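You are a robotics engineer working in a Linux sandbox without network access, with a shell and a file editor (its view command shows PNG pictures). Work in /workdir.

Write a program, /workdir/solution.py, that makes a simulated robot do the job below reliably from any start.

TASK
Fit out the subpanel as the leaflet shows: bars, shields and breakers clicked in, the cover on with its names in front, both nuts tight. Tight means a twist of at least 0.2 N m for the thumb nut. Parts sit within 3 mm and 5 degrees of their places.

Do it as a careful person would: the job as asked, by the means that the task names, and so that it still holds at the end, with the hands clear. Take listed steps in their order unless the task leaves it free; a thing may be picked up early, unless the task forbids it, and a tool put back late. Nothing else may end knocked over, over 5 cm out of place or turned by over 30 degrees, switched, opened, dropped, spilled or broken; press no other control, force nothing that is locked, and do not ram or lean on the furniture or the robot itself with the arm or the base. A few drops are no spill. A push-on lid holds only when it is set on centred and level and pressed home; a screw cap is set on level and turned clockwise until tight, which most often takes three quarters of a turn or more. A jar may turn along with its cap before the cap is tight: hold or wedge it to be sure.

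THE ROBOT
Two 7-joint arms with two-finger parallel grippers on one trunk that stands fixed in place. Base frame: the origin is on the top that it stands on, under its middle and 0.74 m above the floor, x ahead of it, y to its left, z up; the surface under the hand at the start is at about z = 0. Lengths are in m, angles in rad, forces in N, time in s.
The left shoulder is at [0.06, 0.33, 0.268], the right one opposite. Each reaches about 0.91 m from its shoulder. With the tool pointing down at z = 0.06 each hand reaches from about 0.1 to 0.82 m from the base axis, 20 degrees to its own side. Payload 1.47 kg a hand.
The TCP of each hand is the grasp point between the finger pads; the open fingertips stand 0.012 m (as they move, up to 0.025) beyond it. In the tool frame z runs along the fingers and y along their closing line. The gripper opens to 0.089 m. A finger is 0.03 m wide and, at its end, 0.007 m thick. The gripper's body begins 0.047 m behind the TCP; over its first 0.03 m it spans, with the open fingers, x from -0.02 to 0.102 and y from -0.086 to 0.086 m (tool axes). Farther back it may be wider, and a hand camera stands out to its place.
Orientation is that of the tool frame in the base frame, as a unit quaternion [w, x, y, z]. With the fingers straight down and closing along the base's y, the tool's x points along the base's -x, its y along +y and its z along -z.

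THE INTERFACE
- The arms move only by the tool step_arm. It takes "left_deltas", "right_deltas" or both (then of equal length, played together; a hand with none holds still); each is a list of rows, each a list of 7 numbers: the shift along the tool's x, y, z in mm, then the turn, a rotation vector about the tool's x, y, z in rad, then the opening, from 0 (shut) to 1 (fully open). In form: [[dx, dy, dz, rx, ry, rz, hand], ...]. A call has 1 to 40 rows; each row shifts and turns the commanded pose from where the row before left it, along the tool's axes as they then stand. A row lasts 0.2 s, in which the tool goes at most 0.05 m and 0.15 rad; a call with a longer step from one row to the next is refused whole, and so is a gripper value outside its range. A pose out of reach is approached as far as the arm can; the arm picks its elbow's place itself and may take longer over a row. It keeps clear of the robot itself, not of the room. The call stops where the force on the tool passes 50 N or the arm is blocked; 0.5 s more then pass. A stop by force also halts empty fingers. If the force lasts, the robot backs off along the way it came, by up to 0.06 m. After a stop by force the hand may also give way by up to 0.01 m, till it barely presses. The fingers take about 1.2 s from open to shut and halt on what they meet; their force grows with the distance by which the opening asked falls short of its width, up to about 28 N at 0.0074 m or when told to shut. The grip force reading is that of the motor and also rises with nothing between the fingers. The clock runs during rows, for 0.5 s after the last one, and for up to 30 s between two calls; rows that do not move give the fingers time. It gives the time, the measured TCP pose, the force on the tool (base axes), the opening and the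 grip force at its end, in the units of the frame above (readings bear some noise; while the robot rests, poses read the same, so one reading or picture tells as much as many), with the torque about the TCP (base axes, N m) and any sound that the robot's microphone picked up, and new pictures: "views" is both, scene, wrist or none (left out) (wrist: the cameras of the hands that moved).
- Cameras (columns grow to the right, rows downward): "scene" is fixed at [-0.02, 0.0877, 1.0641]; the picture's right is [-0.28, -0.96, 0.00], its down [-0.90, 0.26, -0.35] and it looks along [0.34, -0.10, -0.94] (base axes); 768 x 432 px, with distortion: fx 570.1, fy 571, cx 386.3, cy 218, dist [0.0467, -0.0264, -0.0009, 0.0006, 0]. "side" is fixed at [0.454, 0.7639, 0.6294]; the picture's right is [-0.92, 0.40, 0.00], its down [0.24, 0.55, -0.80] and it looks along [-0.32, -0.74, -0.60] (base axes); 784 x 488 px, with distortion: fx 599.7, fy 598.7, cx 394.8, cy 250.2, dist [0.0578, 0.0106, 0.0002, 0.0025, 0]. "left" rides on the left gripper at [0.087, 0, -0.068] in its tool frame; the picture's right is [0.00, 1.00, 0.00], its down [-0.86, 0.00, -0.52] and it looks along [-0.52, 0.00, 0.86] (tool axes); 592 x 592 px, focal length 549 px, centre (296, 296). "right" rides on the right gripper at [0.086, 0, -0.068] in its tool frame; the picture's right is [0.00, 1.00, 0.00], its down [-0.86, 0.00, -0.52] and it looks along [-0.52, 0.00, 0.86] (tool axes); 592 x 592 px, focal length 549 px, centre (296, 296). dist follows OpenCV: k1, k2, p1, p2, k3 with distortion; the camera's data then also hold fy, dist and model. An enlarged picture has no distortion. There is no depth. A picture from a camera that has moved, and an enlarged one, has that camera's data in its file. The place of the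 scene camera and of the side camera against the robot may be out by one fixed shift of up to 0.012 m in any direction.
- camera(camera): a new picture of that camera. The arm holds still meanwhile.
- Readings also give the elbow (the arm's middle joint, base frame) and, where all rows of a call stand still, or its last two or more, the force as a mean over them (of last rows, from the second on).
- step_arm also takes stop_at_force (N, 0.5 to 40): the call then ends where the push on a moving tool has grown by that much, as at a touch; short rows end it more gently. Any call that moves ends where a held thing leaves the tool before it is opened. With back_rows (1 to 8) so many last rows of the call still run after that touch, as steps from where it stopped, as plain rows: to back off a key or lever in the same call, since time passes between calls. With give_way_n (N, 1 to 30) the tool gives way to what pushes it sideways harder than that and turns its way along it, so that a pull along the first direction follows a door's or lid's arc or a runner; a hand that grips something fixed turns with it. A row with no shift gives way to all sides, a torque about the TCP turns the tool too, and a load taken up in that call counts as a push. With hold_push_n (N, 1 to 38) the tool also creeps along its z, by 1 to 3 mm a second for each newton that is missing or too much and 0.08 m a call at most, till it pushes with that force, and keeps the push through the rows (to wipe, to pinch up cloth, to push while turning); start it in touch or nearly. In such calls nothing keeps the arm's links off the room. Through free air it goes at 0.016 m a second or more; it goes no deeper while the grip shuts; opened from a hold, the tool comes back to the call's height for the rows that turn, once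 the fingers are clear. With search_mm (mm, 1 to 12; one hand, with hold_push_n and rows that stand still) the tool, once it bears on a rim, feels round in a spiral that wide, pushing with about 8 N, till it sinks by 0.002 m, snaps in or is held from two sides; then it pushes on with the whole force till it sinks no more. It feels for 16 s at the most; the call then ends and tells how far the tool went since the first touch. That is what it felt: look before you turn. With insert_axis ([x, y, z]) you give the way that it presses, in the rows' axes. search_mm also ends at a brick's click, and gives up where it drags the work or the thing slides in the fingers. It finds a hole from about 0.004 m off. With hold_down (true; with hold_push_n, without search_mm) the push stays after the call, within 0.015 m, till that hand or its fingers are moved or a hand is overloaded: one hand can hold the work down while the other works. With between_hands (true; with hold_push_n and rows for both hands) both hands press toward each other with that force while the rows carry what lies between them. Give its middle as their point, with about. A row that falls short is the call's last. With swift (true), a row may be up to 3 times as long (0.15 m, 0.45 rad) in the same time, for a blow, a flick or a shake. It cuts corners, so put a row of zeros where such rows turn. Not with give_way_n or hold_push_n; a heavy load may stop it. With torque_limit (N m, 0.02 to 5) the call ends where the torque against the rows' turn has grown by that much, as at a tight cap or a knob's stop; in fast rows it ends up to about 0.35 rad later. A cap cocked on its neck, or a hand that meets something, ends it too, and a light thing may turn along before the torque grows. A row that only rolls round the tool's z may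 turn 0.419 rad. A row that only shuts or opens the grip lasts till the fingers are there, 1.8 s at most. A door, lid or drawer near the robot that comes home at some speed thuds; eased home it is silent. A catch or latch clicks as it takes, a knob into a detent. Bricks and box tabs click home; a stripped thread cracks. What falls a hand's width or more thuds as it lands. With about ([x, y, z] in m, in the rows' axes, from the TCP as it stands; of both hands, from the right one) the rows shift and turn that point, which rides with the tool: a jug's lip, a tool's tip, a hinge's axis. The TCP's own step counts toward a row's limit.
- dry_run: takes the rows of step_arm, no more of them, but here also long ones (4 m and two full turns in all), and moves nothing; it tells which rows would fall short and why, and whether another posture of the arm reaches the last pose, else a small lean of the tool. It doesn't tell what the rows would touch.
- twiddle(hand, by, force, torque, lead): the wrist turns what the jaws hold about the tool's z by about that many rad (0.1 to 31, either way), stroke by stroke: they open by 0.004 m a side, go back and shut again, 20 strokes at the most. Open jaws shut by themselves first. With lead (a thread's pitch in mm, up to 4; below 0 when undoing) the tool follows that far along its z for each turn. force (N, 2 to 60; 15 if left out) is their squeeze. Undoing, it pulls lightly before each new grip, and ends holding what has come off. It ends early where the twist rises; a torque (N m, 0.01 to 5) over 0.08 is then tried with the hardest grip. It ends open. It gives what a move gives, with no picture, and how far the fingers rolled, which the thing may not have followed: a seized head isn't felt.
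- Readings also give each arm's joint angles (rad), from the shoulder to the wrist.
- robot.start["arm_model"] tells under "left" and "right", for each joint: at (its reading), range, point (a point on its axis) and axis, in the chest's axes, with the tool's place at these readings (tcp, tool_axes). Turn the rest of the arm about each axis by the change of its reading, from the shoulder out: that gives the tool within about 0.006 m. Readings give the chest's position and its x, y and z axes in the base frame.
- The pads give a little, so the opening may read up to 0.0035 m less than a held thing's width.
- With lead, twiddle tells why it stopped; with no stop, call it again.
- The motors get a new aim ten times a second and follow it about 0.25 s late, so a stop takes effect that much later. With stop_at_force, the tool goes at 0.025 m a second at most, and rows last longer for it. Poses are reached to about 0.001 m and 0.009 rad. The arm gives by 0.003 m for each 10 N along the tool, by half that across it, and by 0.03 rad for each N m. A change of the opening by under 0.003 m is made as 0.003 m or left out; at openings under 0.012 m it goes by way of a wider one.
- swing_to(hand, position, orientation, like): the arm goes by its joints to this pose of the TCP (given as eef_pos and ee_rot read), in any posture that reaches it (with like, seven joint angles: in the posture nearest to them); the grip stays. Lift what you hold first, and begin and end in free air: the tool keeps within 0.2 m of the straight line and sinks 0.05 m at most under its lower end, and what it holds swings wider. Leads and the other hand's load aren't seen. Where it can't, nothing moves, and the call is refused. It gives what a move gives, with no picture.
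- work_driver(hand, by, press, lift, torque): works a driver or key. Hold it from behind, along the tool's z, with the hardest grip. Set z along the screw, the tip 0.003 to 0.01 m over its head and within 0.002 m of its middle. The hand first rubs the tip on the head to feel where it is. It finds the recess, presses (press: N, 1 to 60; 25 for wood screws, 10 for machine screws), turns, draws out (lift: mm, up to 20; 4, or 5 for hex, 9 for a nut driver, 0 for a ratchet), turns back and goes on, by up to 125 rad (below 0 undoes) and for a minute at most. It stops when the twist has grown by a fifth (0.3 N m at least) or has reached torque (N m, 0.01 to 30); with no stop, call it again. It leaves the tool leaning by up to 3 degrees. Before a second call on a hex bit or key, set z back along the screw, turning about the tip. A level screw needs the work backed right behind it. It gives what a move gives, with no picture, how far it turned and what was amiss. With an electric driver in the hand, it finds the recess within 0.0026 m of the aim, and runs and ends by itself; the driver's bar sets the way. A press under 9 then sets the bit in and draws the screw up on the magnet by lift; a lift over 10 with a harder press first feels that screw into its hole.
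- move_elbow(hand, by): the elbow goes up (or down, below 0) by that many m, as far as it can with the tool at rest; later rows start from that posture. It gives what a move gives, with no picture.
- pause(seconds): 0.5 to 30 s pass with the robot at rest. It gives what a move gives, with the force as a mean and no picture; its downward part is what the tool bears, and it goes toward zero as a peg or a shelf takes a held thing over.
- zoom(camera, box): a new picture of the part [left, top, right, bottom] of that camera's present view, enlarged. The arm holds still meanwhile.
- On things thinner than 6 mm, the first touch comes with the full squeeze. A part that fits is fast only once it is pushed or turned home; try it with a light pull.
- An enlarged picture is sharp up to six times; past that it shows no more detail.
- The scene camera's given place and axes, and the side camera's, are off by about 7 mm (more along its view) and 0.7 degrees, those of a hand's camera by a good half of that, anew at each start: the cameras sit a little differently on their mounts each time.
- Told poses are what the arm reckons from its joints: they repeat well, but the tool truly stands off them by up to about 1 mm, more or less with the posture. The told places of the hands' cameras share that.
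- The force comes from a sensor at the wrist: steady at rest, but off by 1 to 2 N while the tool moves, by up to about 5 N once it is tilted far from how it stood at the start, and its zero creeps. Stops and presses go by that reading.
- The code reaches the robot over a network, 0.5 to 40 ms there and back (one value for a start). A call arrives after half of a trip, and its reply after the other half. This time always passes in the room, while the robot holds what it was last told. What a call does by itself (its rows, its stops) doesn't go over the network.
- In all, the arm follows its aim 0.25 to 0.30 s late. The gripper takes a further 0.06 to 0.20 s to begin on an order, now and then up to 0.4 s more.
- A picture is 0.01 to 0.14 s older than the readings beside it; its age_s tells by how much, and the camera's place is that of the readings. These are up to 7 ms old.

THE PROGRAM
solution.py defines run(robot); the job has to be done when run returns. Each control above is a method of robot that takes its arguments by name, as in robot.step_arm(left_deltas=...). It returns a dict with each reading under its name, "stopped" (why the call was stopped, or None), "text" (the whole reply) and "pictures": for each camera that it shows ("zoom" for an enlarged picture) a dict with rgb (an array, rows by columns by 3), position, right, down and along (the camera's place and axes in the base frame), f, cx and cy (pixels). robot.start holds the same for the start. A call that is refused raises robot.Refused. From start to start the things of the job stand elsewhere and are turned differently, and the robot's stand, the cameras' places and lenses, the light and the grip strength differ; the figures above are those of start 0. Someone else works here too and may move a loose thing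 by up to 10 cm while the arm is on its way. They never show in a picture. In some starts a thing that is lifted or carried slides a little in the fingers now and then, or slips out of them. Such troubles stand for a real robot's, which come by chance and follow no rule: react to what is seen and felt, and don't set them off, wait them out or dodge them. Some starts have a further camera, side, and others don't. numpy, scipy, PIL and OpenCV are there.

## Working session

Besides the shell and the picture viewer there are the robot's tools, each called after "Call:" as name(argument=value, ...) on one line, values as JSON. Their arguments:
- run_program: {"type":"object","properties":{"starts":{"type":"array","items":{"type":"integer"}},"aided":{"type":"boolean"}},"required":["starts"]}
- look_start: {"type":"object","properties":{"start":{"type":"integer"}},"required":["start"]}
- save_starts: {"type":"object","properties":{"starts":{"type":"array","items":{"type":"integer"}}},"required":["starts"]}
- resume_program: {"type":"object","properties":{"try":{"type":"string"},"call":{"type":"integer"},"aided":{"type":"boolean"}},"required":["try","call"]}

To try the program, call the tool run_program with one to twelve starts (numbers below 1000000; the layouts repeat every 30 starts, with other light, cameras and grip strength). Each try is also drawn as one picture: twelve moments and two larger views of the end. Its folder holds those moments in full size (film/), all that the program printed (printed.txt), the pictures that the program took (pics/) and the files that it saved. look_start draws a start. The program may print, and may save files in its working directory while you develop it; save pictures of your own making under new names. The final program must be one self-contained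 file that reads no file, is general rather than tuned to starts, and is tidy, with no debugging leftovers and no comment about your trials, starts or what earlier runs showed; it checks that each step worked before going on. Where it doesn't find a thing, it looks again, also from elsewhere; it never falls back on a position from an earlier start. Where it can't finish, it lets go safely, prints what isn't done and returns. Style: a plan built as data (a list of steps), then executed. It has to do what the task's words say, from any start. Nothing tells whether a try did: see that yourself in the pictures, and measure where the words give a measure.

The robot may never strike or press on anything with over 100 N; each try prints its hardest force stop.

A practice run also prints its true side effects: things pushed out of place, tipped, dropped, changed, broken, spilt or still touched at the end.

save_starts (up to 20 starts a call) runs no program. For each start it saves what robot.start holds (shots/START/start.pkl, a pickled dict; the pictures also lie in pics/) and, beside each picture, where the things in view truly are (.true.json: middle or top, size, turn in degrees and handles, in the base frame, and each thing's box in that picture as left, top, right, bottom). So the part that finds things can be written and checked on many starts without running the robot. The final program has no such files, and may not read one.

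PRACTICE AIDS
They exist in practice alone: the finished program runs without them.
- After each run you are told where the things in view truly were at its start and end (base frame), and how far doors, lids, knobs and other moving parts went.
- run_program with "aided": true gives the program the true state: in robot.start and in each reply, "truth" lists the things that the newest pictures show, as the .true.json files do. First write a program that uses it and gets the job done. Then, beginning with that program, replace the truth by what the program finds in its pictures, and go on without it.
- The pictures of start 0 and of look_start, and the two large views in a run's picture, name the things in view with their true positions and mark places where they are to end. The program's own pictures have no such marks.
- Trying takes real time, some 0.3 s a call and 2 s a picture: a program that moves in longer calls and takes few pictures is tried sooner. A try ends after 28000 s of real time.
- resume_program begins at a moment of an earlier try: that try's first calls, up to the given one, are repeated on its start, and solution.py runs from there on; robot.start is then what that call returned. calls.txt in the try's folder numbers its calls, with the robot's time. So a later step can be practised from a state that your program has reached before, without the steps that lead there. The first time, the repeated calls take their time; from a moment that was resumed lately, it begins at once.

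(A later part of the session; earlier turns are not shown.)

```bash
cd /workdir; cat src/f_skills.py
```

```text
# ---------------------------------------------------------------- moving and looking

MID_BENCH = np.array([360.0, 0.0])


class Mover:
    """Moves the hands about the bench and keeps its picture of the bench up to date."""

    def __init__(self, robot):
        self.robot = robot
        self.arms = [Arm(robot, "left"), Arm(robot, "right")]
        self.bench = Bench(self.arms)
        self.aimed = None

    def check(self, arm, stopped=None):
        """Keeps track of the load after a move, and raises Trouble if the move went wrong."""
        thing = arm.load
        if thing:
            thing.pose = arm.pose @ inverse(arm.grip.tool)
            if abs(arm.opening - arm.grip.width) > 4.5:
                thing.lost, arm.load = True, None
                raise Trouble(f"the {thing.kind.name} is not in the fingers")
        if stopped:
            raise Trouble(f"the {arm.side} arm was stopped ({stopped})")

    def move(self, arm, *goals, **options):
        self.check(arm, arm.move(*goals, **options))
        if norm((arm.pose - goals[-1])[:3, 3]) > 10:
            raise Trouble(f"the {arm.side} hand fell short")

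    def routes(self, arm, goal):
        """Lists of poses to swing through, the more direct ones first."""
        offsets = (0, 0), (50, 0), (110, 0), (20, 100), (190, 0), (100, 100)
        for start, end, detour in sorted(itertools.product(offsets, offsets, (0, 150)),
                                         key=lambda choice: np.hstack(choice).sum()):
            stops = [shift(*inward * unit(MID_BENCH - pose[:2, 3]), rise) @ pose
                     for pose, (rise, inward) in ((arm.pose, start), (goal, end))]
            if detour:
                heading = np.mean([arm.chain.attitude(stop)[1] for stop in stops])
                middle = (stops[0][1, 3] + stops[1][1, 3]) / 2
                stops.insert(1, shift(370, middle, 260) @ turn(Z * heading) @ DOWN)
            postures, strains = arm.chain.solve(stops)
            if not any(start):
                postures[0], strains[0] = arm.joints, 0
            if np.isfinite(strains).all():
                yield stops, postures

    def free_route(self, arm, goal):
        """The most direct route that keeps clear of everything."""
        hand, at = self.bench.other(arm).solid
        points = np.vstack([self.bench.points(arm, arm.load), apply(at, hand.skin)])
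        at_ends = np.array(list(self.bench.room_along(arm, [arm.pose, goal], points))) - 2

        def clear(tools, wanted):
            away = norm(np.array(tools)[:, None, :3, 3] - [arm.pose[:3, 3], goal[:3, 3]], axis=2)
            needs = (at_ends + away * wanted / 150).min(1).clip(None, wanted)
            return all(map(np.greater, self.bench.room_along(arm, tools, points), needs))

        step = step_between(arm.pose, goal)
        if norm(step[:3]) < 150 and norm(step[3:]) < 0.3 and clear(arm.path([goal], 15), 20):
            return [goal], [arm.joints]
        for wanted in (20, 8):
            for stops, postures in self.routes(arm, goal):
                legs = [np.linspace(start, end, int(np.abs(end - start).max() / 0.06) + 2)
                        for start, end in zip(postures, postures[1:])]
                tools = [*np.linspace(arm.pose, stops[0], 6), *np.linspace(stops[-1], goal, 6),
                         *arm.chain.forward(np.vstack(legs))[0]]
                if clear(tools, wanted):
                    return stops, postures
        raise NoWay(f"the {arm.side} hand has no free way")

    def travel(self, arm, goal):
        """Takes the hand through free air to a pose."""
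        stops, postures = self.free_route(arm, goal)
        if not np.allclose(stops[0], arm.pose):
            self.check(arm, arm.move(stops[0], stride=25))
        for stop, joints in zip(stops[1:], postures[1:]):
            self.swing_to(arm, stop, joints)
        if norm((arm.pose - goal)[:3, 3]) > 5:
            self.move(arm, goal)

    def swing_to(self, arm, goal, joints, halvings=3):
        """Swings to a posture, in legs so nearly straight that the robot makes no detour."""
        tools = arm.chain.forward(np.linspace(arm.joints, joints, 9))[0]
        bow = (tools - np.linspace(tools[0], tools[-1], 9))[:, :3, 3]
        if norm(bow, axis=1).max() < 130 and bow[:, 2].min() > -25:
            stopped = arm.swing_to(goal, joints)
            if not str(stopped).startswith("refused"):
                self.check(arm, stopped)
                return
        if halvings:
            self.swing_to(arm, tools[4], (arm.joints + joints) / 2, halvings - 1)
            self.swing_to(arm, goal, joints, halvings - 1)
        else:
            self.move(arm, goal, stride=15)

    def rise(self, arm, height):
        if arm.pose[2, 3] < height - 5:
            self.check(arm, arm.move(shift(z=height - arm.pose[2, 3]) @ arm.pose, stride=20))

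    def park(self, arm):
        """Takes a hand out of the other's way; a load stays over the table."""
        x, y, z = (330, 470, 200) if arm.load else (170, 700, 230)
        rest = shift(x, arm.sign * y, z) @ turn(Z * (180 + arm.sign * 60) * DEG) @ DOWN
        if norm(step_between(arm.pose, rest)) > 20:
            self.travel(arm, rest)

    def observe(self, arm, target, distance, slant, bearings):
        """Views of a target from as many of these bearings, in degrees, as the arm can take."""
        self.park(self.bench.other(arm))
        if not arm.load:
            arm.open_to(FULL_OPENING)
        facing = np.pi + arm.chain.bearing(shift(*target) @ DOWN)
        for bearing in bearings:
            tool = viewpoint(target, distance, facing + arm.sign * bearing * DEG, slant * DEG)
            room = min(self.bench.room_along(arm, [tool], self.bench.points(arm, arm.load)))
            if room > 15 and np.isfinite(arm.chain.solve([tool])[1][0]):
                with contextlib.suppress(NoWay):
                    self.travel(arm, tool)
                    yield arm.look()

    def scout(self, target):
        """The free arm that is nearest to a target."""
        return min(self.arms, key=lambda arm: (bool(arm.load), norm(target - arm.chain.shoulder)))

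    def scan(self, spot):
        """Pairs of views, first of a spot and then of all the bench from there outward."""
        sweep = lattice((300, 130, 470), (0, 250, -250, 500, -500), 0)
        for target in [spot * (1, 1, 0), *sorted(sweep, key=lambda at: norm(at - spot))]:
            looks = self.observe(self.scout(target), target, 430, 12, (-90, 45, 135, 0, 90))
            views = list(itertools.islice(looks, 2))
            if views:
                yield views

    def locate(self, views, thing):
        """Looks for a lost thing in some views, and from close by where they leave a doubt."""
        def on_board():
            height = apply(pose, thing.shape.skin)[:, 2].min()
            return (np.abs(pose[2, :3]).max() > np.cos(3 * DEG)
                    and (thing.kind is COVER or abs(height - BOARD) < 2.5))

        certainty, pose = self.bench.sighting(views, thing.kind)
        if certainty > POSSIBLE and not (certainty > SURE and on_board()):
            middle, distance = apply(pose, thing.shape.middle), 220 + thing.shape.radius
            looks = self.observe(self.scout(middle), middle, distance, 20, (-120, 0, 120, 60, -60))
            close = list(itertools.islice(looks, 3))
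            certainty, pose = self.bench.sighting((close + views)[:3], thing.kind, middle)
        if certainty > LIKELY:
            thing.pose, thing.lost = pose, False
        elif thing.seat is not None:
            match = examine(views, thing.kind, thing.seat, slack(1, 1, 1, 1), self.bench.solids())
            thing.pose, thing.lost = thing.seat, not present(match)
        thing.seat = None

    def hunt(self, spot):
        """Checks the things round a spot and finds the lost ones; gives the last views."""
        for views in self.scan(spot):
            self.bench.verify(views)
            for thing in self.bench.lost:
                self.locate(views, thing)
            if not self.bench.lost:
                return views
        raise Trouble("not found: " + ", ".join(thing.kind.name for thing in self.bench.lost))

    def survey(self):
        """Finds all things, calibrates the hand cameras on the box and reads the leaflet."""
        bench = self.bench = Bench(self.arms)
        for arm in self.arms:
            x, _, z = arm.pose[:3, 3]
            arm.move(shift(min(0, 380 - x), 0, max(0, 300 - z)) @ arm.pose)
        box = self.find_box()
        order = self.read_leaflet()
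        sides = [COVER, GROUND_BAR, NEUTRAL_BAR], order + 2 * [SHIELD, NUT]
        for arm, kinds in zip(self.arms, sides):
            self.calibrate(arm)
            spot = np.array([290, box.pose[1, 3] + arm.sign * 290, 0])
            bench.things += [Thing(kind, shift(*spot), lost=True) for kind in kinds]
            bench.views += self.hunt(spot)
        spot = 480, box.pose[1, 3] - 330, 0
        bench.views += self.observe(self.arms[1], spot, 430, 20, (-90, 90))
        bench.fixtures = np.vstack([bench.fixtures, find_cloth(bench.views, bench.solids())])
        return order

    def find_box(self):
        box = Thing(BOX, shift(310, 20), lost=True)
        self.bench.things.append(box)
        for view in itertools.chain.from_iterable(self.scan(box.middle)):
            certainty, pose = self.bench.sighting([view], BOX)
            if certainty > LIKELY:
                box.pose, box.lost = pose, False
                return box
        raise Trouble("the box is not to be seen")

    def calibrate(self, arm):
        """Measures on the box how a camera sits on its hand and how it tints colours."""
        box = self.bench.box
        views = list(self.observe(arm, box.middle - 15 * Z, 300, 25, (-135, -45, 45, 135)))
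        if len(views) < 3:
            raise Trouble(f"the {arm.side} hand cannot look round the box")
        arm.balance = white_balance(views, box.pose)
        guesses = [next(sightings([view], BOX, [], box.middle)).pose for view in views]
        mount, pose = fit_mount(views, BOX_SHAPE, guesses)
        fits = [fit([view], BOX_SHAPE, pose, slack(0.5, 0.5, 0.1, 0.1)) for view in views]
        if np.mean([found.support for found in fits]) < 0.55:
            raise Trouble(f"the views of the {arm.side} camera do not agree")
        arm.mount, box.pose = mount, pose
        self.bench.views += views

    def read_leaflet(self):
        """Finds the leaflet behind the box and reads the order of the breakers from it."""
        arm, middle = self.arms[0], self.bench.box.pose[1, 3]
        self.park(self.bench.other(arm))
        for aside in (-40, -120, 40, -240, 160):
            self.travel(arm, viewpoint((540, middle + aside, 100), 480, 0, 40 * DEG))
            view = arm.look()
            white_balance([view], self.bench.box.pose)
            for certainty, pose in sightings([view], LEAFLET, self.bench.solids()):
                order = read_order(view, pose)
                if order and certainty > LIKELY:
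                    self.bench.things.append(Thing(LEAFLET, pose))
                    return order
        raise Trouble("the leaflet could not be read")

    def match(self, view, thing, doubts):
        """The best match near a thing's pose; a turned lookalike has to be clearly better."""
        screens = self.bench.solids(thing)
        poses = [thing.pose @ flip for flip in (np.eye(4), *thing.kind.lookalikes)]
        matches = [(examine([view], thing.kind, pose, doubt, screens), 0.12 * i + 0.02 * j)
                   for i, pose in enumerate(poses) for j, doubt in enumerate(doubts)]
        return max(matches, key=lambda entry: merit(entry[0]) - entry[1])[0]

    def sight(self, view, thing, doubt):
        """Checks that a thing is about where it should be, and notes its pose exactly."""
        best = self.match(view, thing, [share * doubt for share in (0.6, 1, 1.5)])
        screens = self.bench.solids(thing)
        if not present(best):
            thing.lost = not self.bench.held(thing)
            raise Trouble(f"the {thing.kind.name} is not where it was")
        if best.support < 0.7 and not self.bench.held(thing):
            certainty, pose = next(sightings([view], thing.kind, screens, thing.middle))
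            rival = examine([view], thing.kind, pose, doubt, screens)
            if certainty > LIKELY and merit(rival) > merit(best) + 0.15:
                best = rival
        self.bench.note(thing, best.pose)

    def sight_box(self, view):
        self.sight(view, self.bench.box, slack(1.5, 1, 0.2, 0.7))


# ---------------------------------------------------------------- handling

HAND_OVER_COST, SET_DOWN_COST = 3.0, 14.0


class Handler(Mover):
    """Takes things up and changes the grip on them until they can go to their seats."""

    def take(self, arm, thing, grip, tool):
        """Looks closely at a thing, then grips it."""
        arm.open_to(grip.width + GAP)
        self.aimed = arm, tool
        self.travel(arm, tool @ shift(z=-STANDOFF))
        view, before = arm.look(), thing.pose
        view.screens.append(self.bench.other(arm).solid)
        self.sight(view, thing, slack(2, 2, 1, 3))
        change = thing.pose @ inverse(before)
        if norm(turn_of(change)) > 0.3 or norm(apply(change, thing.middle) - thing.middle) > 12:
            raise Trouble(f"the {thing.kind.name} lies another way")
        self.move(arm, change @ tool @ shift(z=-45))
        touched = arm.move(change @ tool, stride=4, stop_at_force=8)
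        if norm((arm.pose - change @ tool)[:3, 3]) > 7.5:
            raise Trouble(f"the fingers did not get round the {thing.kind.name}")
        if touched:
            arm.move(shift(z=0.5) @ arm.pose)
        arm.open_to(0)
        arm.load, arm.grip = thing, grip._replace(tool=inverse(thing.pose) @ arm.pose)
        self.check(arm)

    def gauge(self, arm, view):
        """Measures how the load sits in the fingers; it may have slid.

        The cover only sinks; its ends are out of sight, so its place lengthwise is kept.
        """
        thing = arm.load
        doubts = [slack_in(arm.pose, (0.2 if thing.kind is COVER else slide, 0.6, slide),
                           (1, 2 * slide, 1)) for slide in (1, 2.5, 5)]
        best = self.match(view, thing, doubts)
        if best.support > 0.35:
            self.bench.note(thing, best.pose)

    def let_go(self, arm):
        arm.open_to(arm.grip.width + GAP)
        arm.load = None
        self.move(arm, arm.pose @ shift(z=-STANDOFF), stride=20)

    def seat_cost(self, arm, thing, grip, seat):
        """How awkward it is to bring a thing to its seat in this grip."""
        if grip.tool[2, 2] > -np.cos(32 * DEG):
            return np.inf
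        return self.bench.best_tool(arm, thing, grip, seat)[0]

    def meetings(self, giver, thing, given, taken):
        """Poses of a thing in the air at which both hands have it, each from its own side."""
        ahead = unit(given.tool[:3, 2] - taken.tool[:3, 2])
        up = -unit(given.tool[:3, 2] + taken.tool[:3, 2] - 1e-3 * given.tool[:3, 0])
        axes = shift(*thing.shape.middle)
        axes[:3, :3] = np.stack([ahead, np.cross(up, ahead), up], 1)
        choices = lattice((280, 360), (0, 190), (0, 25), (0, -35, 35), (0, -15, 15))
        return [shift(x, giver.sign * y, 180) @ turn(Y * lean * DEG)
                @ turn(Z * (heading - giver.sign * 90) * DEG) @ turn(Y * tilt * DEG) @ inverse(axes)
                for x, y, lean, heading, tilt in choices]

    def plan_hand_over(self, giver, thing, given, seat):
        """The cost, the other hand's grip and the thing's pose for a hand-over."""
        taker, best = self.bench.other(giver), (np.inf, None, None)
        in_the_way = apply(given.tool, hand_shape(round(given.width + GAP)).skin)
        for taken in thing.kind.grips:
            if (not taken.firm or taken.penalty >= best[0]
                    or given.tool[:3, 2] @ taken.tool[:3, 2] > 0.35):
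                continue
            cost = taken.penalty + crowding(taken.tool, taken.width, in_the_way)
            if cost < best[0]:
                cost += self.seat_cost(taker, thing, taken, seat)
            if cost >= best[0]:
                continue
            poses = np.array(self.meetings(giver, thing, given, taken))
            hands = (giver, given), (taker, taken)
            strains = sum(arm.chain.solve(poses @ grip.tool @ way)[1] / 4
                          for arm, grip in hands for way in APPROACH[::3])
            strains += ramp(norm(poses[:, :2, 3] - self.bench.box.middle[:2], axis=1), 200, 120)
            for i in np.argsort(strains):
                crowded = (crowding(poses[i] @ grip.tool, grip.width, self.bench.points(arm, thing),
                                    BOARD) >= 0.2 for arm, grip in hands)
                if cost + strains[i] < best[0] and not any(crowded):
                    best = cost + strains[i], taken, poses[i]
        return best

    def hand_over(self, giver, taken, pose):
        thing, taker = giver.load, self.bench.other(giver)
        self.travel(giver, pose @ giver.grip.tool)
        self.gauge(giver, giver.look())
        self.take(taker, thing, taken, thing.pose @ taken.tool)
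        self.let_go(giver)
        self.park(giver)

    def placements(self, arm):
        """Tool poses that put the load on a free spot, the upright and easy ones first.

        Where a finger's corner stands out below the load, it is let go just over the table.
        """
        thing, grip, options = arm.load, arm.grip, []
        points = self.bench.points(arm, thing)
        for rank, spot in enumerate(itertools.islice(self.bench.free_spots(arm, thing), 4)):
            for stance in thing.kind.stances:
                centred = stance @ shift(*-thing.shape.middle)
                rest = shift(z=-apply(centred, thing.shape.skin)[:, 2].min()) @ centred
                poses = [shift(*spot) @ heading @ rest @ twin
                         for heading in twins(24) for twin in thing.kind.twins]
                for tools in np.array_split(poses @ grip.tool, 4):
                    lifts = np.clip(3 - hand_height(tools, grip.width), 0, 11)
                    tools[:, 2, 3] += lifts
                    cost, i = easiest(arm, tools, grip.width, points, 0)
                    options.append((cost + rank / 2 + lifts[i] / 4 - 12 * stance[2, 2], tools[i]))
        return [tool for cost, tool in sorted(options, key=first) if np.isfinite(cost)]

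    def best_stopover(self, arm, tools, seat):
        """The one of some placements from which the load has the easiest way on to its seat."""
        best = np.inf, tools[0]
        for tool in tools[:16]:
            arm.load.pose = tool @ inverse(arm.grip.tool)
            best = min(best, (self.plan_pick([arm.load], seat)[0], tool), key=first)
            if best[0] < SET_DOWN_COST:
                break
        return best[1]

    def set_down(self, arm, seat=None):
        """Puts the load down; with a seat, such that it has an easy way on to that."""
        thing, tools = arm.load, self.placements(arm)
        if not tools:
            raise Trouble(f"there is no free spot for the {thing.kind.name}")
        tool = tools[0] if seat is None else self.best_stopover(arm, tools, seat)
        self.check(arm)
        self.park(self.bench.other(arm))
        self.aimed = arm, tool
        self.travel(arm, shift(z=STANDOFF) @ tool)
        self.move(arm, shift(z=BOARD + 4) @ tool, stride=4, stop_at_force=8)
        arm.move(shift(z=-2) @ tool, stride=0.7, stop_at_force=4)
        self.check(arm)
        fall = thing.points[:, 2].min() - hand_height(arm.pose, arm.opening)
        thing.pose = shift(z=-max(fall, 0)) @ thing.pose
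        self.let_go(arm)
        self.sight(arm.look(), thing, slack(2, 2, 1, 3))

    def drag(self, thing):
        """Draws a thing out of a tight spot with the shut fingertips on top of it."""
        heights = thing.points[:, 2]
        top = shift(*thing.points[heights > heights.max() - 2, :2].mean(0), heights.max())
        top[:3, :3] = self.bench.box.pose[:3, :3]
        tools = [top @ heading @ DOWN @ shift(*offset) for heading in twins(12)
                 for offset in lattice((0, -11, 11), (0, -5, 5), -tip_reach(0))]
        points = self.bench.points(self.arms[0], thing)
        points = points[norm(points - top[:3, 3], axis=1) < 250]
        points = points[points[:, 2] > heights.min() + 2]

        def jam(way):
            gaps = [thing.shape.near(thing.pose, points - way * share, 20)[1]
                    for share in (0.3, 0.6, 1)]
            return ramp(gaps[-1], 20, 0).sum() + 20 * ramp(np.concatenate(gaps), 0, -3).sum()

        ways = sorted((apply(heading, length * top[:3, 0])
                       for heading in twins(16) for length in (7, 15, 30)), key=jam)
        for way, arm in itertools.product(ways[:8], self.arms):
            swept = np.vstack([points - way * share for share in (0, 0.5, 1)])
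            cost, i = easiest(arm, tools, 0, swept, 0)
            if np.isfinite(cost):
                self.touch(arm, tools[i])
                pressed = shift(z=-1.5) @ arm.pose
                arm.move(pressed, shift(*way) @ pressed, stride=1, stop_at_force=8)
                self.rise(arm, 170)
                thing.lost, thing.drags = True, thing.drags + 1
                self.hunt(thing.middle)
                return
        raise Trouble(f"no finger reaches the {thing.kind.name}")

    def touch(self, arm, tool):
        """Lowers the shut fingers on to something; tells whether they met it."""
        self.park(self.bench.other(arm))
        self.aimed = arm, tool
        arm.open_to(0)
        self.travel(arm, shift(z=STANDOFF) @ tool)
        return (arm.move(shift(z=5) @ tool, stride=4, stop_at_force=6)
                or arm.move(shift(z=-4) @ tool, stride=0.7, stop_at_force=3))

    def plan_pick(self, things, seat, spare=False):
        """The least cost to get one of the things to the seat, and how to take it up for that."""
        ways = []
        for thing, arm in itertools.product(things, self.arms):
            for grip in self.bench.open_grips(arm, thing) if spare else thing.kind.grips:
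                cost, tool = self.bench.best_tool(arm, thing, grip, thing.pose)
                ways.append((cost + grip.penalty, arm, thing, grip, tool))
        least, best = np.inf, None
        for cost, arm, thing, grip, tool in sorted(ways, key=first):
            if cost >= least:
                break
            regrips = 1.5 - uprightness(thing.kind, grip) / 2
            onward = min(SET_DOWN_COST * regrips, self.seat_cost(arm, thing, grip, seat))
            if HAND_OVER_COST < min(onward, least - cost):
                handed = HAND_OVER_COST + self.plan_hand_over(arm, thing, grip, seat)[0]
                onward = min(onward, handed)
            if cost + onward < least:
                least, best = cost + onward, (arm, thing, grip, tool)
        return least, best

    def pick(self, kind, seat):
        """Takes up a thing of this kind; one that has fallen into the box comes first."""
        while True:
            things = [thing for thing in self.bench.all(kind) if self.bench.in_box(thing)]
            things = things or self.bench.all(kind)
            way = self.plan_pick(things, seat)[1] or self.plan_pick(things, seat, spare=True)[1]
            if way:
                break
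            if things[0].drags >= 5:
                raise Trouble(f"no grip reaches the {kind.name}")
            self.drag(things[0])
        arm = way[0]
        self.park(self.bench.other(arm))
        self.take(*way)
        if arm.move(shift(z=10) @ arm.pose, stride=2, stop_at_force=9):
            self.check(arm)
            self.let_go(arm)
            raise Trouble(f"the {kind.name} is stuck")
        self.rise(arm, arm.pose[2, 3] + STANDOFF - 10)
        return arm

    def fetch(self, kind, seat):
        """Gets a thing of this kind into a hand that can bring it to the seat."""
        for _ in range(5):
            arm = next((arm for arm in self.arms if arm.load), None) or self.pick(kind, seat)
            if np.isfinite(self.seat_cost(arm, arm.load, arm.grip, seat)):
                return arm
            cost, taken, pose = self.plan_hand_over(arm, arm.load, arm.grip, seat)
            if np.isfinite(cost):
                self.hand_over(arm, taken, pose)
            else:
                self.set_down(arm, seat)
        raise Trouble(f"no grip on the {kind.name} reaches its seat")
```

```bash
cd /workdir; cat src/g_job.py; tail -60 runs/038_start264330/calls.txt | cut -c1-200
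```

```text
# ---------------------------------------------------------------- fitting

SEATED, PITCH, STROKE, TIGHT = 3.2, 1.0, 2.4, 0.2
PRESSES = (13.0, 22.0, 29.0, 35.0, 41.0)


class Fitter(Handler):
    """Fits the parts into the box."""

    def seat_of(self, step):
        return self.bench.box.pose @ step.seat

    def resting(self, step):
        """The part that already lies loose in the step's seat, if there is one."""
        for thing, twin in itertools.product(self.bench.all(step.kind), step.kind.twins):
            off = step_between(self.seat_of(step) @ twin, thing.pose)
            if (not self.bench.held(thing) and norm(off[:2]) < 3
                    and off[2] < step.proud + 4 and norm(off[3:]) < 0.15):
                return thing
        return None

    def aim(self, arm, step):
        """The tool pose that puts the load into its seat, as near to the present one as can be."""
        return min((self.seat_of(step) @ twin @ arm.grip.tool for twin in step.kind.twins),
                   key=lambda tool: norm(step_between(arm.pose, tool)[3:]))

    def lower(self, step):
        """Brings a part into its seat and keeps hold of it."""
        arm = self.fetch(step.kind, self.seat_of(step))
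        thing = arm.load
        goal = self.bench.best_tool(arm, thing, arm.grip, self.seat_of(step))[1]
        self.park(self.bench.other(arm))
        self.aimed, thing.seat = (arm, goal), self.seat_of(step)
        if step.kind is COVER:
            aside = 2 * (self.seat_of(step) - goal)[:2, 3]
            self.travel(arm, shift(*aside, 130) @ goal)
        else:
            self.travel(arm, shift(z=STANDOFF) @ goal)
        view = arm.look()
        self.gauge(arm, view)
        self.sight_box(view)
        if np.isinf(self.seat_cost(arm, thing, arm.grip, self.seat_of(step))):
            raise Trouble(f"the {thing.kind.name} sits askew in the fingers")
        goal, aside = self.aim(arm, step), step.aside * self.bench.box.pose[:2, 0]
        arm.clicked = False
        self.move(arm, shift(*aside, STANDOFF - 5) @ goal, stride=20)
        self.move(arm, shift(*aside, step.depth + 6) @ goal, shift(z=step.depth + 3) @ goal,
                  stride=4, stop_at_force=8)
        arm.move(shift(z=step.depth + 2) @ goal, shift(z=step.proud - 1) @ goal,
                 stride=0.7, stop_at_force=5)
        self.check(arm)
        if (arm.pose - goal)[2, 3] > step.proud + SEATED:
            arm.feel_in()
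            self.check(arm)
        if (arm.pose - goal)[2, 3] > step.proud + SEATED and step.kind is not COVER:
            raise Trouble(f"the {thing.kind.name} does not go into its seat")
        return arm

    def handiest(self, thing, holds, ways=APPROACH, per_mm=0.001):
        """The arm, the grip and the tool pose that get at a thing in its seat most easily."""
        options = []
        for arm, grip in itertools.product(self.arms, holds):
            cost, tool = self.bench.best_tool(arm, thing, grip, thing.pose, ways)
            cost += grip.penalty + per_mm * norm(arm.pose[:3, 3] - thing.middle)
            options.append((cost, arm, grip, tool))
        cost, arm, grip, tool = min(options, key=first)
        if np.isinf(cost):
            raise Trouble(f"no hand has room at the {thing.kind.name}")
        return arm, grip, tool

    def poke(self, thing, step):
        """Presses a part home with the tips of the shut fingers."""
        thing.pose = self.seat_of(step)
        arm, _, tool = self.handiest(thing, thing.kind.pokes, per_mm=0.005)
        arm.clicked = False
        if not self.touch(arm, tool):
            thing.lost = True
            raise Trouble(f"the {thing.kind.name} is not in its seat")
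        arm.press(PRESSES)
        self.rise(arm, arm.pose[2, 3] + STANDOFF)
        return arm

    def holds(self, thing):
        """Tries with a light pull whether a part is fast; one that is not stays in the hand."""
        arm, grip, tool = self.handiest(thing, thing.kind.grips)
        self.park(self.bench.other(arm))
        self.take(arm, thing, grip, tool)
        held_back = arm.move(shift(z=4) @ arm.pose, stride=0.2, stop_at_force=3.5)
        self.check(arm)
        if held_back:
            self.let_go(arm)
        return bool(held_back)

    def click_in(self, step):
        thing, arm = self.resting(step), None
        if thing is None:
            arm = self.lower(step)
            thing = arm.load
            arm.press(PRESSES if arm.grip.firm else PRESSES[:1])
            thing.pose = self.seat_of(step)
            self.let_go(arm)
        if arm is None or not arm.clicked:
            arm = self.poke(thing, step)
        if not arm.clicked and not self.holds(thing):
            raise Trouble(f"the {thing.kind.name} did not click in")
        return thing

    def lay_on(self, step):
        """Lets the cover go where it comes to rest, then looks whether that is its seat."""
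        if self.resting(step) is None:
            arm = self.lower(step)
            cover = arm.load
            self.let_go(arm)
            view = next(self.observe(arm, cover.middle, 330, 25, (0, 90, -90)))
            self.sight(view, cover, slack(2, 2, 1, 1))
        if self.resting(step) is None:
            raise Trouble("the cover does not lie on the box")
        return self.resting(step)

    def screw_on(self, step):
        nut = self.resting(step)
        if nut is None:
            arm = self.lower(step)
            nut = arm.load
            self.let_go(arm)
        ways = [turn(Z * share * STROKE) for share in (-0.6, -0.3, 0.3, 0.6)] + APPROACH
        arm, grip, tool = self.handiest(nut, NUT.grips[:1], ways)
        self.park(self.bench.other(arm))
        self.take(arm, nut, grip, shift(z=1.5) @ tool)
        arm.load = None
        arm.open_to(grip.width + GAP)
        self.run_down(arm, grip.width)
        tight = self.tighten(arm)
        nut.pose = arm.pose @ inverse(arm.grip.tool)
        self.move(arm, shift(z=STANDOFF) @ arm.pose, stride=20)
        self.sight(arm.look(), nut, slack(0.5, 2, 0.5, 1))
        if not tight or (nut.pose - self.seat_of(step))[2, 3] > 0.7 * step.proud:
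            raise Trouble("the nut is not tight")
        return nut

    def run_down(self, arm, width):
        """Turns a nut stroke by stroke, to either side of the hand's heading, till it bears."""
        def stroke(angle, opening, lead=0.0):
            count, hand = int(abs(angle) / 0.4) + 1, opening / FULL_OPENING
            row = [0, 0, lead / count, 0, 0, angle / count, hand]
            return [[0, 0, 0, 0, 0, 0, hand]] + count * [row]

        middle, lead = arm.pose, PITCH * STROKE / (2 * np.pi)
        strokes = 2 * (stroke(STROKE, 0, lead) + stroke(-STROKE, width + GAP))
        arm.play(stroke(-STROKE / 2, width + GAP))
        for _ in range(12):
            arm.move(middle @ turn(Z * -STROKE / 2))
            if arm.play(strokes, torque_limit=0.12):
                break
            middle = shift(z=-2 * lead) @ middle
        arm.play(stroke(float(turn_of(inverse(arm.pose) @ middle)[2]), width + GAP))

    def tighten(self, arm):
        """Twists a nut tight, and a little on for a reserve; tells whether it got tight.

        Less twist is asked for where the fingers keep slipping round.
        """
        twist = functools.partial(arm.call, self.robot.twiddle, hand=arm.side, lead=PITCH)
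        stops = (twist(by=STROKE / 2, torque=share * TIGHT) for share in (1.5, 1.5, 1.5, 1.3, 1.15))
        tight = "rose" in next(filter(None, stops), "")
        if tight:
            twist(by=0.2, torque=1.8 * TIGHT)
        return tight

    def recover(self):
        """Gets the hands into free air, looks at where the trouble was and finds what is lost."""
        if all(arm.load for arm in self.arms):
            self.let_go(self.arms[0])
        for arm in self.arms:
            if not arm.load and arm.grip and arm.asked == 0:
                arm.open_to(arm.opening + GAP)
            self.rise(arm, 170)
        if self.aimed:
            arm, tool = self.aimed
            arm.setbacks.append(tool)
            self.hunt(self.bench.lost[0].middle if self.bench.lost else tool[:3, 3])

    def attempt(self, title, action, attempts=8):
        """Does something, trying again after trouble."""
        for attempt in range(attempts):
            try:
                if attempt:
                    self.recover()
                return action()
            except Trouble as trouble:
                print(f"{title}: {trouble}")
        raise Trouble(f"{title} failed {attempts} times")

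    def carry_out(self, step):
        part = self.attempt(step.title, lambda: step.action(self, step))
        self.bench.things.remove(part)
        self.bench.box.attach(part, step.seat)

    def clear_hands(self):
        """Puts down whatever is held and takes the hands away."""
        for arm in sorted(self.arms, key=lambda arm: bool(arm.load)):
            try:
                self.rise(arm, 170)
                if arm.load:
                    self.set_down(arm)
                self.park(arm)
            except Trouble as trouble:
                print(f"While clearing the {arm.side} hand: {trouble}")


# ---------------------------------------------------------------- the job

Step = namedtuple("Step", "title action kind seat depth proud aside", defaults=(0.0, 0.0))


def make_plan(breakers):
    """The leaflet's steps.

    A seat is a part's final pose in the box's frame. The part enters it over depth, may rest
    proud of it until it is pressed or turned, and comes down aside of its neighbour.
    """
    plan = [Step(f"{kind.name} in the {colour} socket", Fitter.click_in, kind,
                 shift(*SOCKETS[colour], SOCKET_FLOOR), depth=5)
            for kind, colour in ((NEUTRAL_BAR, "white"), (GROUND_BAR, "green"))]
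    plan += [Step(f"shield on lug {i}", Fitter.click_in, SHIELD, shift(*at, LUG_FOOT),
                  depth=13, proud=4)
             for i, at in enumerate(LUGS, 1)]
    plan += [Step(f"{kind.name} in slot {i}", Fitter.click_in, kind,
                  shift(x, 0, SLOT_FLOOR) @ turn(Z * np.pi / 2), depth=5, aside=1.5)
             for i, (kind, x) in enumerate(zip(breakers, SLOTS), 1)]
    plan += [Step("cover on", Fitter.lay_on, COVER, shift(z=RIM), depth=18)]
    plan += [Step(f"nut {i} tight", Fitter.screw_on, NUT, shift(*at, RIM + PLATE),
                  depth=13, proud=6)
             for i, at in enumerate(STUDS, 1)]
    return plan


def run(robot):
    fitter, plan = Fitter(robot), None
    try:
        plan = make_plan(fitter.attempt("survey", fitter.survey, 3))
        while plan:
            fitter.carry_out(plan[0])
            plan.pop(0)
        print("The subpanel is fitted out.")
    except Trouble as trouble:
        print(f"Stopping: {trouble}.")
        print("Not done:", "; ".join(step.title for step in plan) if plan else "the whole job")
    finally:
        fitter.clear_hands()
486 1057.0 s step_arm
487 1058.0 s pause
488 1058.0 s camera
489 1061.7 s swing_to
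490 1062.8 s pause
491 1062.8 s camera
492 1063.7 s step_arm
493 1066.7 s step_arm
494 1068.1 s step_arm
495 1069.9 s step_arm
496 1071.0 s step_arm
497 1073.1 s swing_to
498 1074.6 s step_arm
499 1076.4 s step_arm
500 1078.9 s swing_to
501 1079.9 s pause
502 1079.9 s camera
503 1083.8 s swing_to
504 1084.8 s pause
505 1084.8 s camera
506 1096.2 s swing_to
507 1097.2 s pause
508 1097.2 s camera
509 1101.1 s swing_to
510 1102.1 s pause
511 1102.1 s camera
512 1110.1 s swing_to
513 1111.1 s pause
514 1111.1 s camera
515 1115.0 s swing_to
516 1116.0 s pause
517 1116.0 s camera
518 1124.1 s swing_to
519 1125.1 s pause
520 1125.2 s camera
521 1129.0 s swing_to
522 1130.0 s pause
523 1130.0 s camera
524 1138.0 s swing_to
525 1139.1 s pause
526 1139.1 s camera
527 1142.9 s swing_to
528 1144.0 s pause
529 1144.0 s camera
530 1152.0 s swing_to
531 1153.1 s pause
532 1153.1 s camera
533 1156.9 s swing_to
534 1158.0 s pause
535 1158.0 s camera
536 1165.9 s swing_to
537 1166.9 s pause
538 1166.9 s camera
539 1170.7 s swing_to
540 1171.8 s pause
541 1171.8 s camera
542 1178.1 s step_arm
543 1179.8 s swing_to
544 1181.5 s swing_to
545 1183.5 s step_arm
```

View /workdir/runs/038_start264330/film.png

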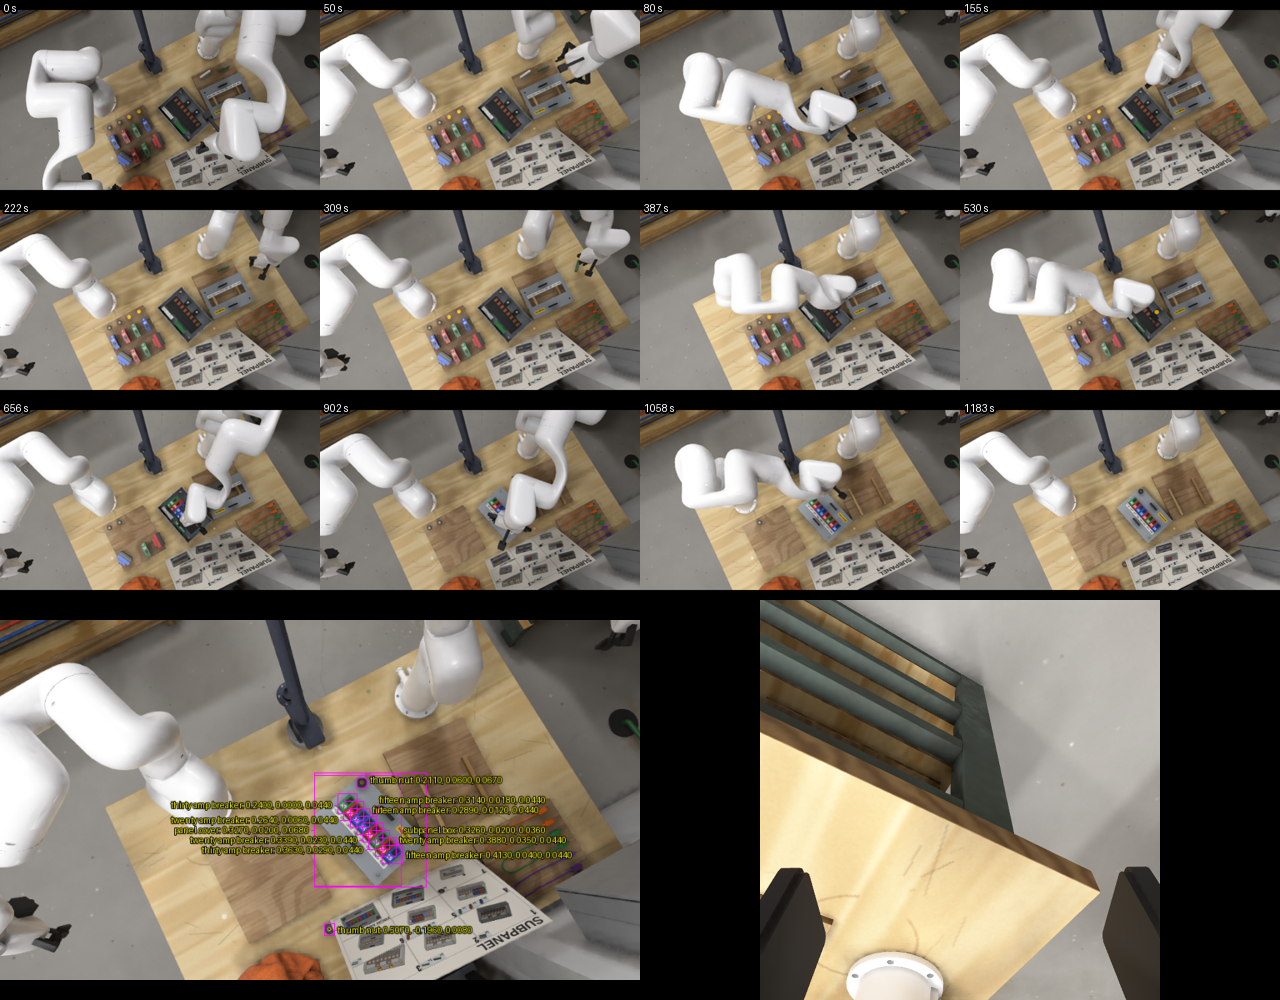

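View /workdir/runs/038_start264330/pics/591_right.png

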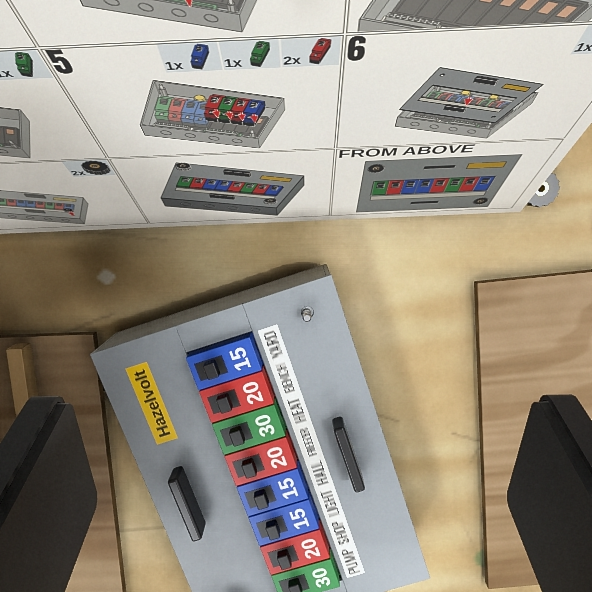

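```bash
cd /workdir; cat src/b_shapes.py; ls dev; cat dev/build.sh; cat dev/drop.sh
```

```text
# ---------------------------------------------------------------- solid models

class Prism:
    """A convex outline in x and y, drawn out from low to high in z."""

    def __init__(self, outline, low, high, colour, smooth=False):
        self.outline = np.array(outline, float)
        self.low, self.high, self.colour, self.smooth = low, high, colour, smooth
        self.sides = np.roll(self.outline, -1, axis=0) - self.outline
        outward = unit(np.c_[self.sides[:, 1], -self.sides[:, 0], np.zeros(len(self.sides))])
        self.normals = np.vstack([outward, Z, -Z])
        self.offsets = np.r_[(outward[:, :2] * self.outline).sum(1), high, -low]

    def moved(self, pose):
        """The prism at an upright pose."""
        return Prism(self.outline @ pose[:2, :2].T + pose[:2, 3], self.low + pose[2, 3],
                     self.high + pose[2, 3], self.colour, self.smooth)

    def distance(self, points):
        return (self.normals @ points.T - self.offsets[:, None]).max(0)

    def entry(self, origin, rays, grow=0.0):
        """How far along each ray the prism begins; infinite where the ray misses it."""
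        rate = self.normals @ rays.T + 1e-12
        reach = (self.offsets + grow - self.normals @ origin)[:, None] / rate
        near = np.where(rate < 0, reach, 0).max(0)
        far = np.where(rate > 0, reach, np.inf).min(0)
        return np.where((0 < near) & (near < far), near, np.inf)

    def edges(self, spacing):
        """Rows of: point, direction, the normals of both faces, and 1 on a smooth flank."""
        thin = self.high - self.low < 1
        levels = [(self.high, Z), (self.low, -Z)]
        if thin:
            del levels[int(self.low >= 0)]
        flanks = self.normals[:-2]
        for i, (corner, side) in enumerate(zip(self.outline, self.sides)):
            for share, (z, cap) in itertools.product(spread(0, 1, spacing / norm(side)), levels):
                yield np.r_[corner + share * side, z, unit(side), 0, flanks[i], cap, 0]
            for z in [] if thin else spread(self.low, self.high, spacing):
                yield np.r_[corner, z, Z, flanks[i], flanks[i - 1], self.smooth]

    def skin(self, spacing):
        """Points all over the surface."""
        rim = np.vstack([corner + np.outer(np.arange(0, 1, spacing / norm(side)), side)
                         for corner, side in zip(self.outline, self.sides)])
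        (x0, y0), (x1, y1) = self.outline.min(0), self.outline.max(0)
        caps = lattice(spread(x0, x1, spacing), spread(y0, y1, spacing), (self.low, self.high))
        levels = np.linspace(self.low, self.high, int((self.high - self.low) / spacing) + 2)
        return np.vstack([caps[self.distance(caps) < 1e-6]]
                         + [np.c_[rim, np.full(len(rim), z)] for z in levels])


def block(length, width, low, high, colour, x=0.0, y=0.0):
    corners = np.array([(-1, -1), (1, -1), (1, 1), (-1, 1)]) * (length / 2, width / 2)
    return Prism(corners + (x, y), low, high, colour)


def disc(diameter, low, high, colour, x=0.0, y=0.0, corners=24):
    angles = np.arange(corners) * 2 * np.pi / corners
    outline = np.c_[np.cos(angles), np.sin(angles)] * diameter / 2 / np.cos(np.pi / corners)
    return Prism(outline + (x, y), low, high, colour, smooth=True)


def frame(outer, inner, low, high, colour, x=0.0, y=0.0):
    """Four walls round a rectangular opening."""
    end, side = (outer[0] - inner[0]) / 2, (outer[1] - inner[1]) / 2
    return [wall for sign in (-1, 1) for wall in (
        block(outer[0], side, low, high, colour, x, y + sign * (inner[1] + side) / 2),
        block(end, inner[1], low, high, colour, x + sign * (inner[0] + end) / 2, y))]


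class Shape:
    """A rigid thing made of prisms."""

    def __init__(self, prisms, spacing=2.0):
        self.prisms, self.spacing = prisms, spacing
        self.colours = np.array([prism.colour for prism in prisms] + [""])
        self.skin = np.vstack([prism.skin(2 * spacing) for prism in prisms
                               if prism.high - prism.low >= 1])
        self.low, self.high = self.skin.min(0), self.skin.max(0)
        self.middle = (self.low + self.high) / 2
        self.radius = norm(self.skin - self.middle, axis=1).max()

    def edges(self):
        return np.vstack([self._open_edges(prism) for prism in self.prisms])

    def patches(self):
        """Equal bits of the surface, seen from six sides: points, normals and colours."""
        found = []
        for normal in (X, Y, Z, -X, -Y, -Z):
            steps = [spread(low, high, self.radius / 7) if not along else low
                     for low, high, along in zip(self.low, self.high, normal)]
            origin = self.middle + 1e5 * normal
            rays = lattice(*steps) - origin
            found += [(origin + ray * reach, normal, self.colours[i]) for ray, reach, i
                      in zip(rays, *self.cast(np.eye(4), origin, rays)) if i >= 0]
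        return [np.array(column) for column in zip(*found)]

    def _colour_at(self, points):
        index = np.full(len(points), -1)
        for i, prism in enumerate(self.prisms):
            index[prism.distance(points) < 0] = i
        return self.colours[index]

    def _open_edges(self, prism):
        """The prism's edges but for those that are buried or flush with a like colour."""
        edges = np.array(list(prism.edges(self.spacing)))
        points, one, other = edges[:, :3], 0.2 * edges[:, 6:9], 0.2 * edges[:, 9:12]
        over, past_one, past_other = (self._colour_at(points + offset)
                                      for offset in (one + other, one - other, other - one))
        buried = (past_one != "") & (past_other != "")
        flush = (over == "") & ((past_one == prism.colour) | (past_other == prism.colour))
        bevelled = (past_one == "") & (past_other == "") & (prism.high - prism.low >= 1)
        edges[bevelled, :3] -= 0.7 * (one + other)[bevelled]
        return edges[~buried & ~flush]

    def near(self, pose, points, limit):
        """The points within about limit of the shape, in its frame, and their distances."""
        points = apply(inverse(pose), points)
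        for axis in range(3):
            along = points[:, axis]
            points = points[(along > self.low[axis] - limit) & (along < self.high[axis] + limit)]
        return points, np.min([prism.distance(points) for prism in self.prisms], axis=0)

    def cast(self, pose, origin, rays, grow=0.0):
        """For each ray, how far along it the shape is met, and which prism (-1 for none)."""
        origin, rays = apply(inverse(pose), origin), rays @ pose[:3, :3]
        entries = np.array([prism.entry(origin, rays, grow) for prism in self.prisms])
        reach = entries.min(0)
        return reach, np.where(np.isfinite(reach), entries.argmin(0), -1)


SLOTS = [(i - 3.5) * 25.4 for i in range(8)]
SOCKETS = {"white": (-66.0, -61.2), "green": (36.0, -61.2)}
LUGS = [(-35.0, 60.0), (35.0, 60.0)]
STUDS = [(-103.0, 64.0), (103.0, -64.0)]
FLOOR, SLOT_FLOOR, SOCKET_FLOOR, LUG_FOOT, RIM, STUD_TOP = 6.0, 14.0, 22.0, 22.0, 56.0, 72.0
PLATE, BOARD = 3.0, 9.0
TOP_VIEW, TOP_VIEW_SCALE = (135.6, -104.8), 0.394

BOX_SHAPE = Shape(
    [block(245, 175, 0, FLOOR, "grey"), *frame((245, 175), (239, 169), FLOOR, RIM, "grey"),
     block(207.2, 79.2, FLOOR, SLOT_FLOOR, "black"),
     *frame((206, 78.4), (200, 71.4), SLOT_FLOOR, 19, "black")]
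    + [block(3.2, 71.4, SLOT_FLOOR, 19, "black", x + 12.7) for x in SLOTS[:-1]]
    + [block(14.1, 21.1, SLOT_FLOOR, SLOT_FLOOR + 0.3, "copper", x, 22.4) for x in SLOTS]
    + [prism for colour, at in SOCKETS.items() for prism in (
        block(80, 19, FLOOR, SOCKET_FLOOR, colour, *at),
        *frame((80, 19), (71, 12), SOCKET_FLOOR, 27, colour, *at))]
    + [prism for x, y in LUGS for prism in (block(25, 33.5, FLOOR, LUG_FOOT, "black", x, 57),
                                            disc(14, LUG_FOOT, 35, "metal", x, y))]
    + [prism for at in STUDS for prism in (disc(10.8, FLOOR, RIM, "metal", *at),
                                           disc(6, RIM, STUD_TOP, "metal", *at))], 3.0)
COVER_SHAPE = Shape(
    [*frame((245, 175), (205, 48.4), 0, PLATE, "grey"),
     block(203, 14, PLATE, PLATE + 0.1, "white", 0, -35),
     block(60, 16, PLATE, PLATE + 0.1, "yellow", 75, 60)]
    + [block(50, 8, PLATE, 23, "black", 0, y) for y in (-60, 60)]
    + [disc(8.4, PLATE, PLATE + 0.1, "black", *at) for at in STUDS], 3.0)
SHIELD_SHAPE = Shape([disc(22.6, 0, 18, "yellow"), disc(18.2, 19.9, 20, "yellow"),
                      disc(14.6, -0.1, 0, "bore")], 1.5)
NUT_SHAPE = Shape([disc(26, 5, 16, "black"), disc(16, 0, 5, "black"), disc(10, -0.05, 0, "brass"),
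                   disc(10, 16, 16.05, "brass"), disc(5.6, -0.1, 0, "black"),
                   disc(5.6, 16, 16.1, "black")], 1.5)
LEAFLET_SHAPE = Shape(
    [block(420, 300, -4, 0, "paper"), block(96.4, 68, 0, 0.1, "ink", *TOP_VIEW)]
    + [block(0.7, 262, 0, 0.1, "ink", (i - 1.5) * 134.5, -12) for i in range(4)]
    + [block(403.5, 0.7, 0, 0.1, "ink", 0, i * 87.3 - 143) for i in range(4)], 5.0)


def bar_shape(colour):
    heads = "green" if colour == "green" else "metal"
    return Shape([block(70, 11, 0, 12, colour), block(66, 8, 12, 21, "metal")]
                 + [disc(5.8, 21, 21.9, heads, (i - 3.5) * 8, corners=12) for i in range(8)])


def breaker_shape(colour):
    return Shape([block(70, 21, 0, 6, "black"), block(76, 25, 6, 21.6, "black"),
                  block(76, 25, 21.6, 40, colour), block(46, 24, 40, 52, colour),
                  block(20, 13, 52, 52.1, "black", 8.7), block(7.6, 11, 52, 60, "black", 7.7),
                  disc(8, 40, 40.9, "metal", -31)])


FULL_OPENING = 88.9
OPEN_FINGERS = Shape([block(30, 7.6, -28, 11, "black", 0, sign * (FULL_OPENING + 7.6) / 2)
                      for sign in (-1, 1)], 1.0)


def tip_reach(opening):
    """How far the fingertips stand beyond the TCP; they swing on links 55 mm long."""
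    return np.sqrt(55.0 ** 2 - (opening / 2 - 9) ** 2) - 30.0


@functools.lru_cache(maxsize=None)
def hand_shape(opening):
    """The gripper with its camera, in the tool frame; the two pads come first."""
    half, tip = opening / 2, tip_reach(opening)
    knuckle = 56 + 0.62 * half
    finger = [(32, half, half + 7.5, tip - 40, tip), (16, half, half + 13, tip - 40, tip - 9),
              (30, half + 3, half + 17, tip - 52, tip - 38),
              (24, half + 3, half + 27, tip - 62, tip - 46),
              (24, half + 3, half + 35, tip - 72, tip - 54), (13, 40, knuckle, -90, tip - 64)]
    return Shape([block(width, outer - inner, low, high, "black", 0, sign * (inner + outer) / 2)
                  for width, inner, outer, low, high in finger for sign in (-1, 1)]
                 + [block(56, 98, -90, -47, "white"), block(72, 96, -150, -90, "white"),
                    disc(80, -290, -150, "white", corners=12),
                    block(26, 34, -120, -82, "black", -42), block(50, 12, -122, -86, "black", 55),
                    block(36, 28, -97, -64, "black", 88)], 4.0)


ba.py
ba004.pkl
build.sh
candidate1.py
caps.py
comp.py
cx.sh
debug.py
dims.py
dims2.py
drop.sh
ds.py
ed.py
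fs.py
geo.py
gs.py
inject.py
kin.py
lg.sh
lib0.py
meas.py
montage.py
nf.py
ob.py
ortho.py
pk.py
pl.py
probe_only.py
q.py
rc.py
sol.py
sweep.py
t1.py
t2.py
t3.py
t4.py
t_collect.py
t_drop.py
t_full.py
t_phys.py
t_press.py
t_probe.py
t_room.py
t_settle.py
t_swing.py
tb.py
tb2.py
tf.py
tg.py
vt.py
#!/bin/bash
cd /workdir; cat src/*.py > solution.py
if [ -n "$1" ]; then cat dev/debug.py dev/t_$1.py >> solution.py; fi
cat src/*.py > dev/sol.py; python3 -c "import ast;ast.parse(open('solution.py').read())"
#!/bin/bash
cd /workdir/dev; (cat t_full.py; sed "s/DROP=%s/DROP=$1/" inject.py) > t_drop.py; ./build.sh drop
```

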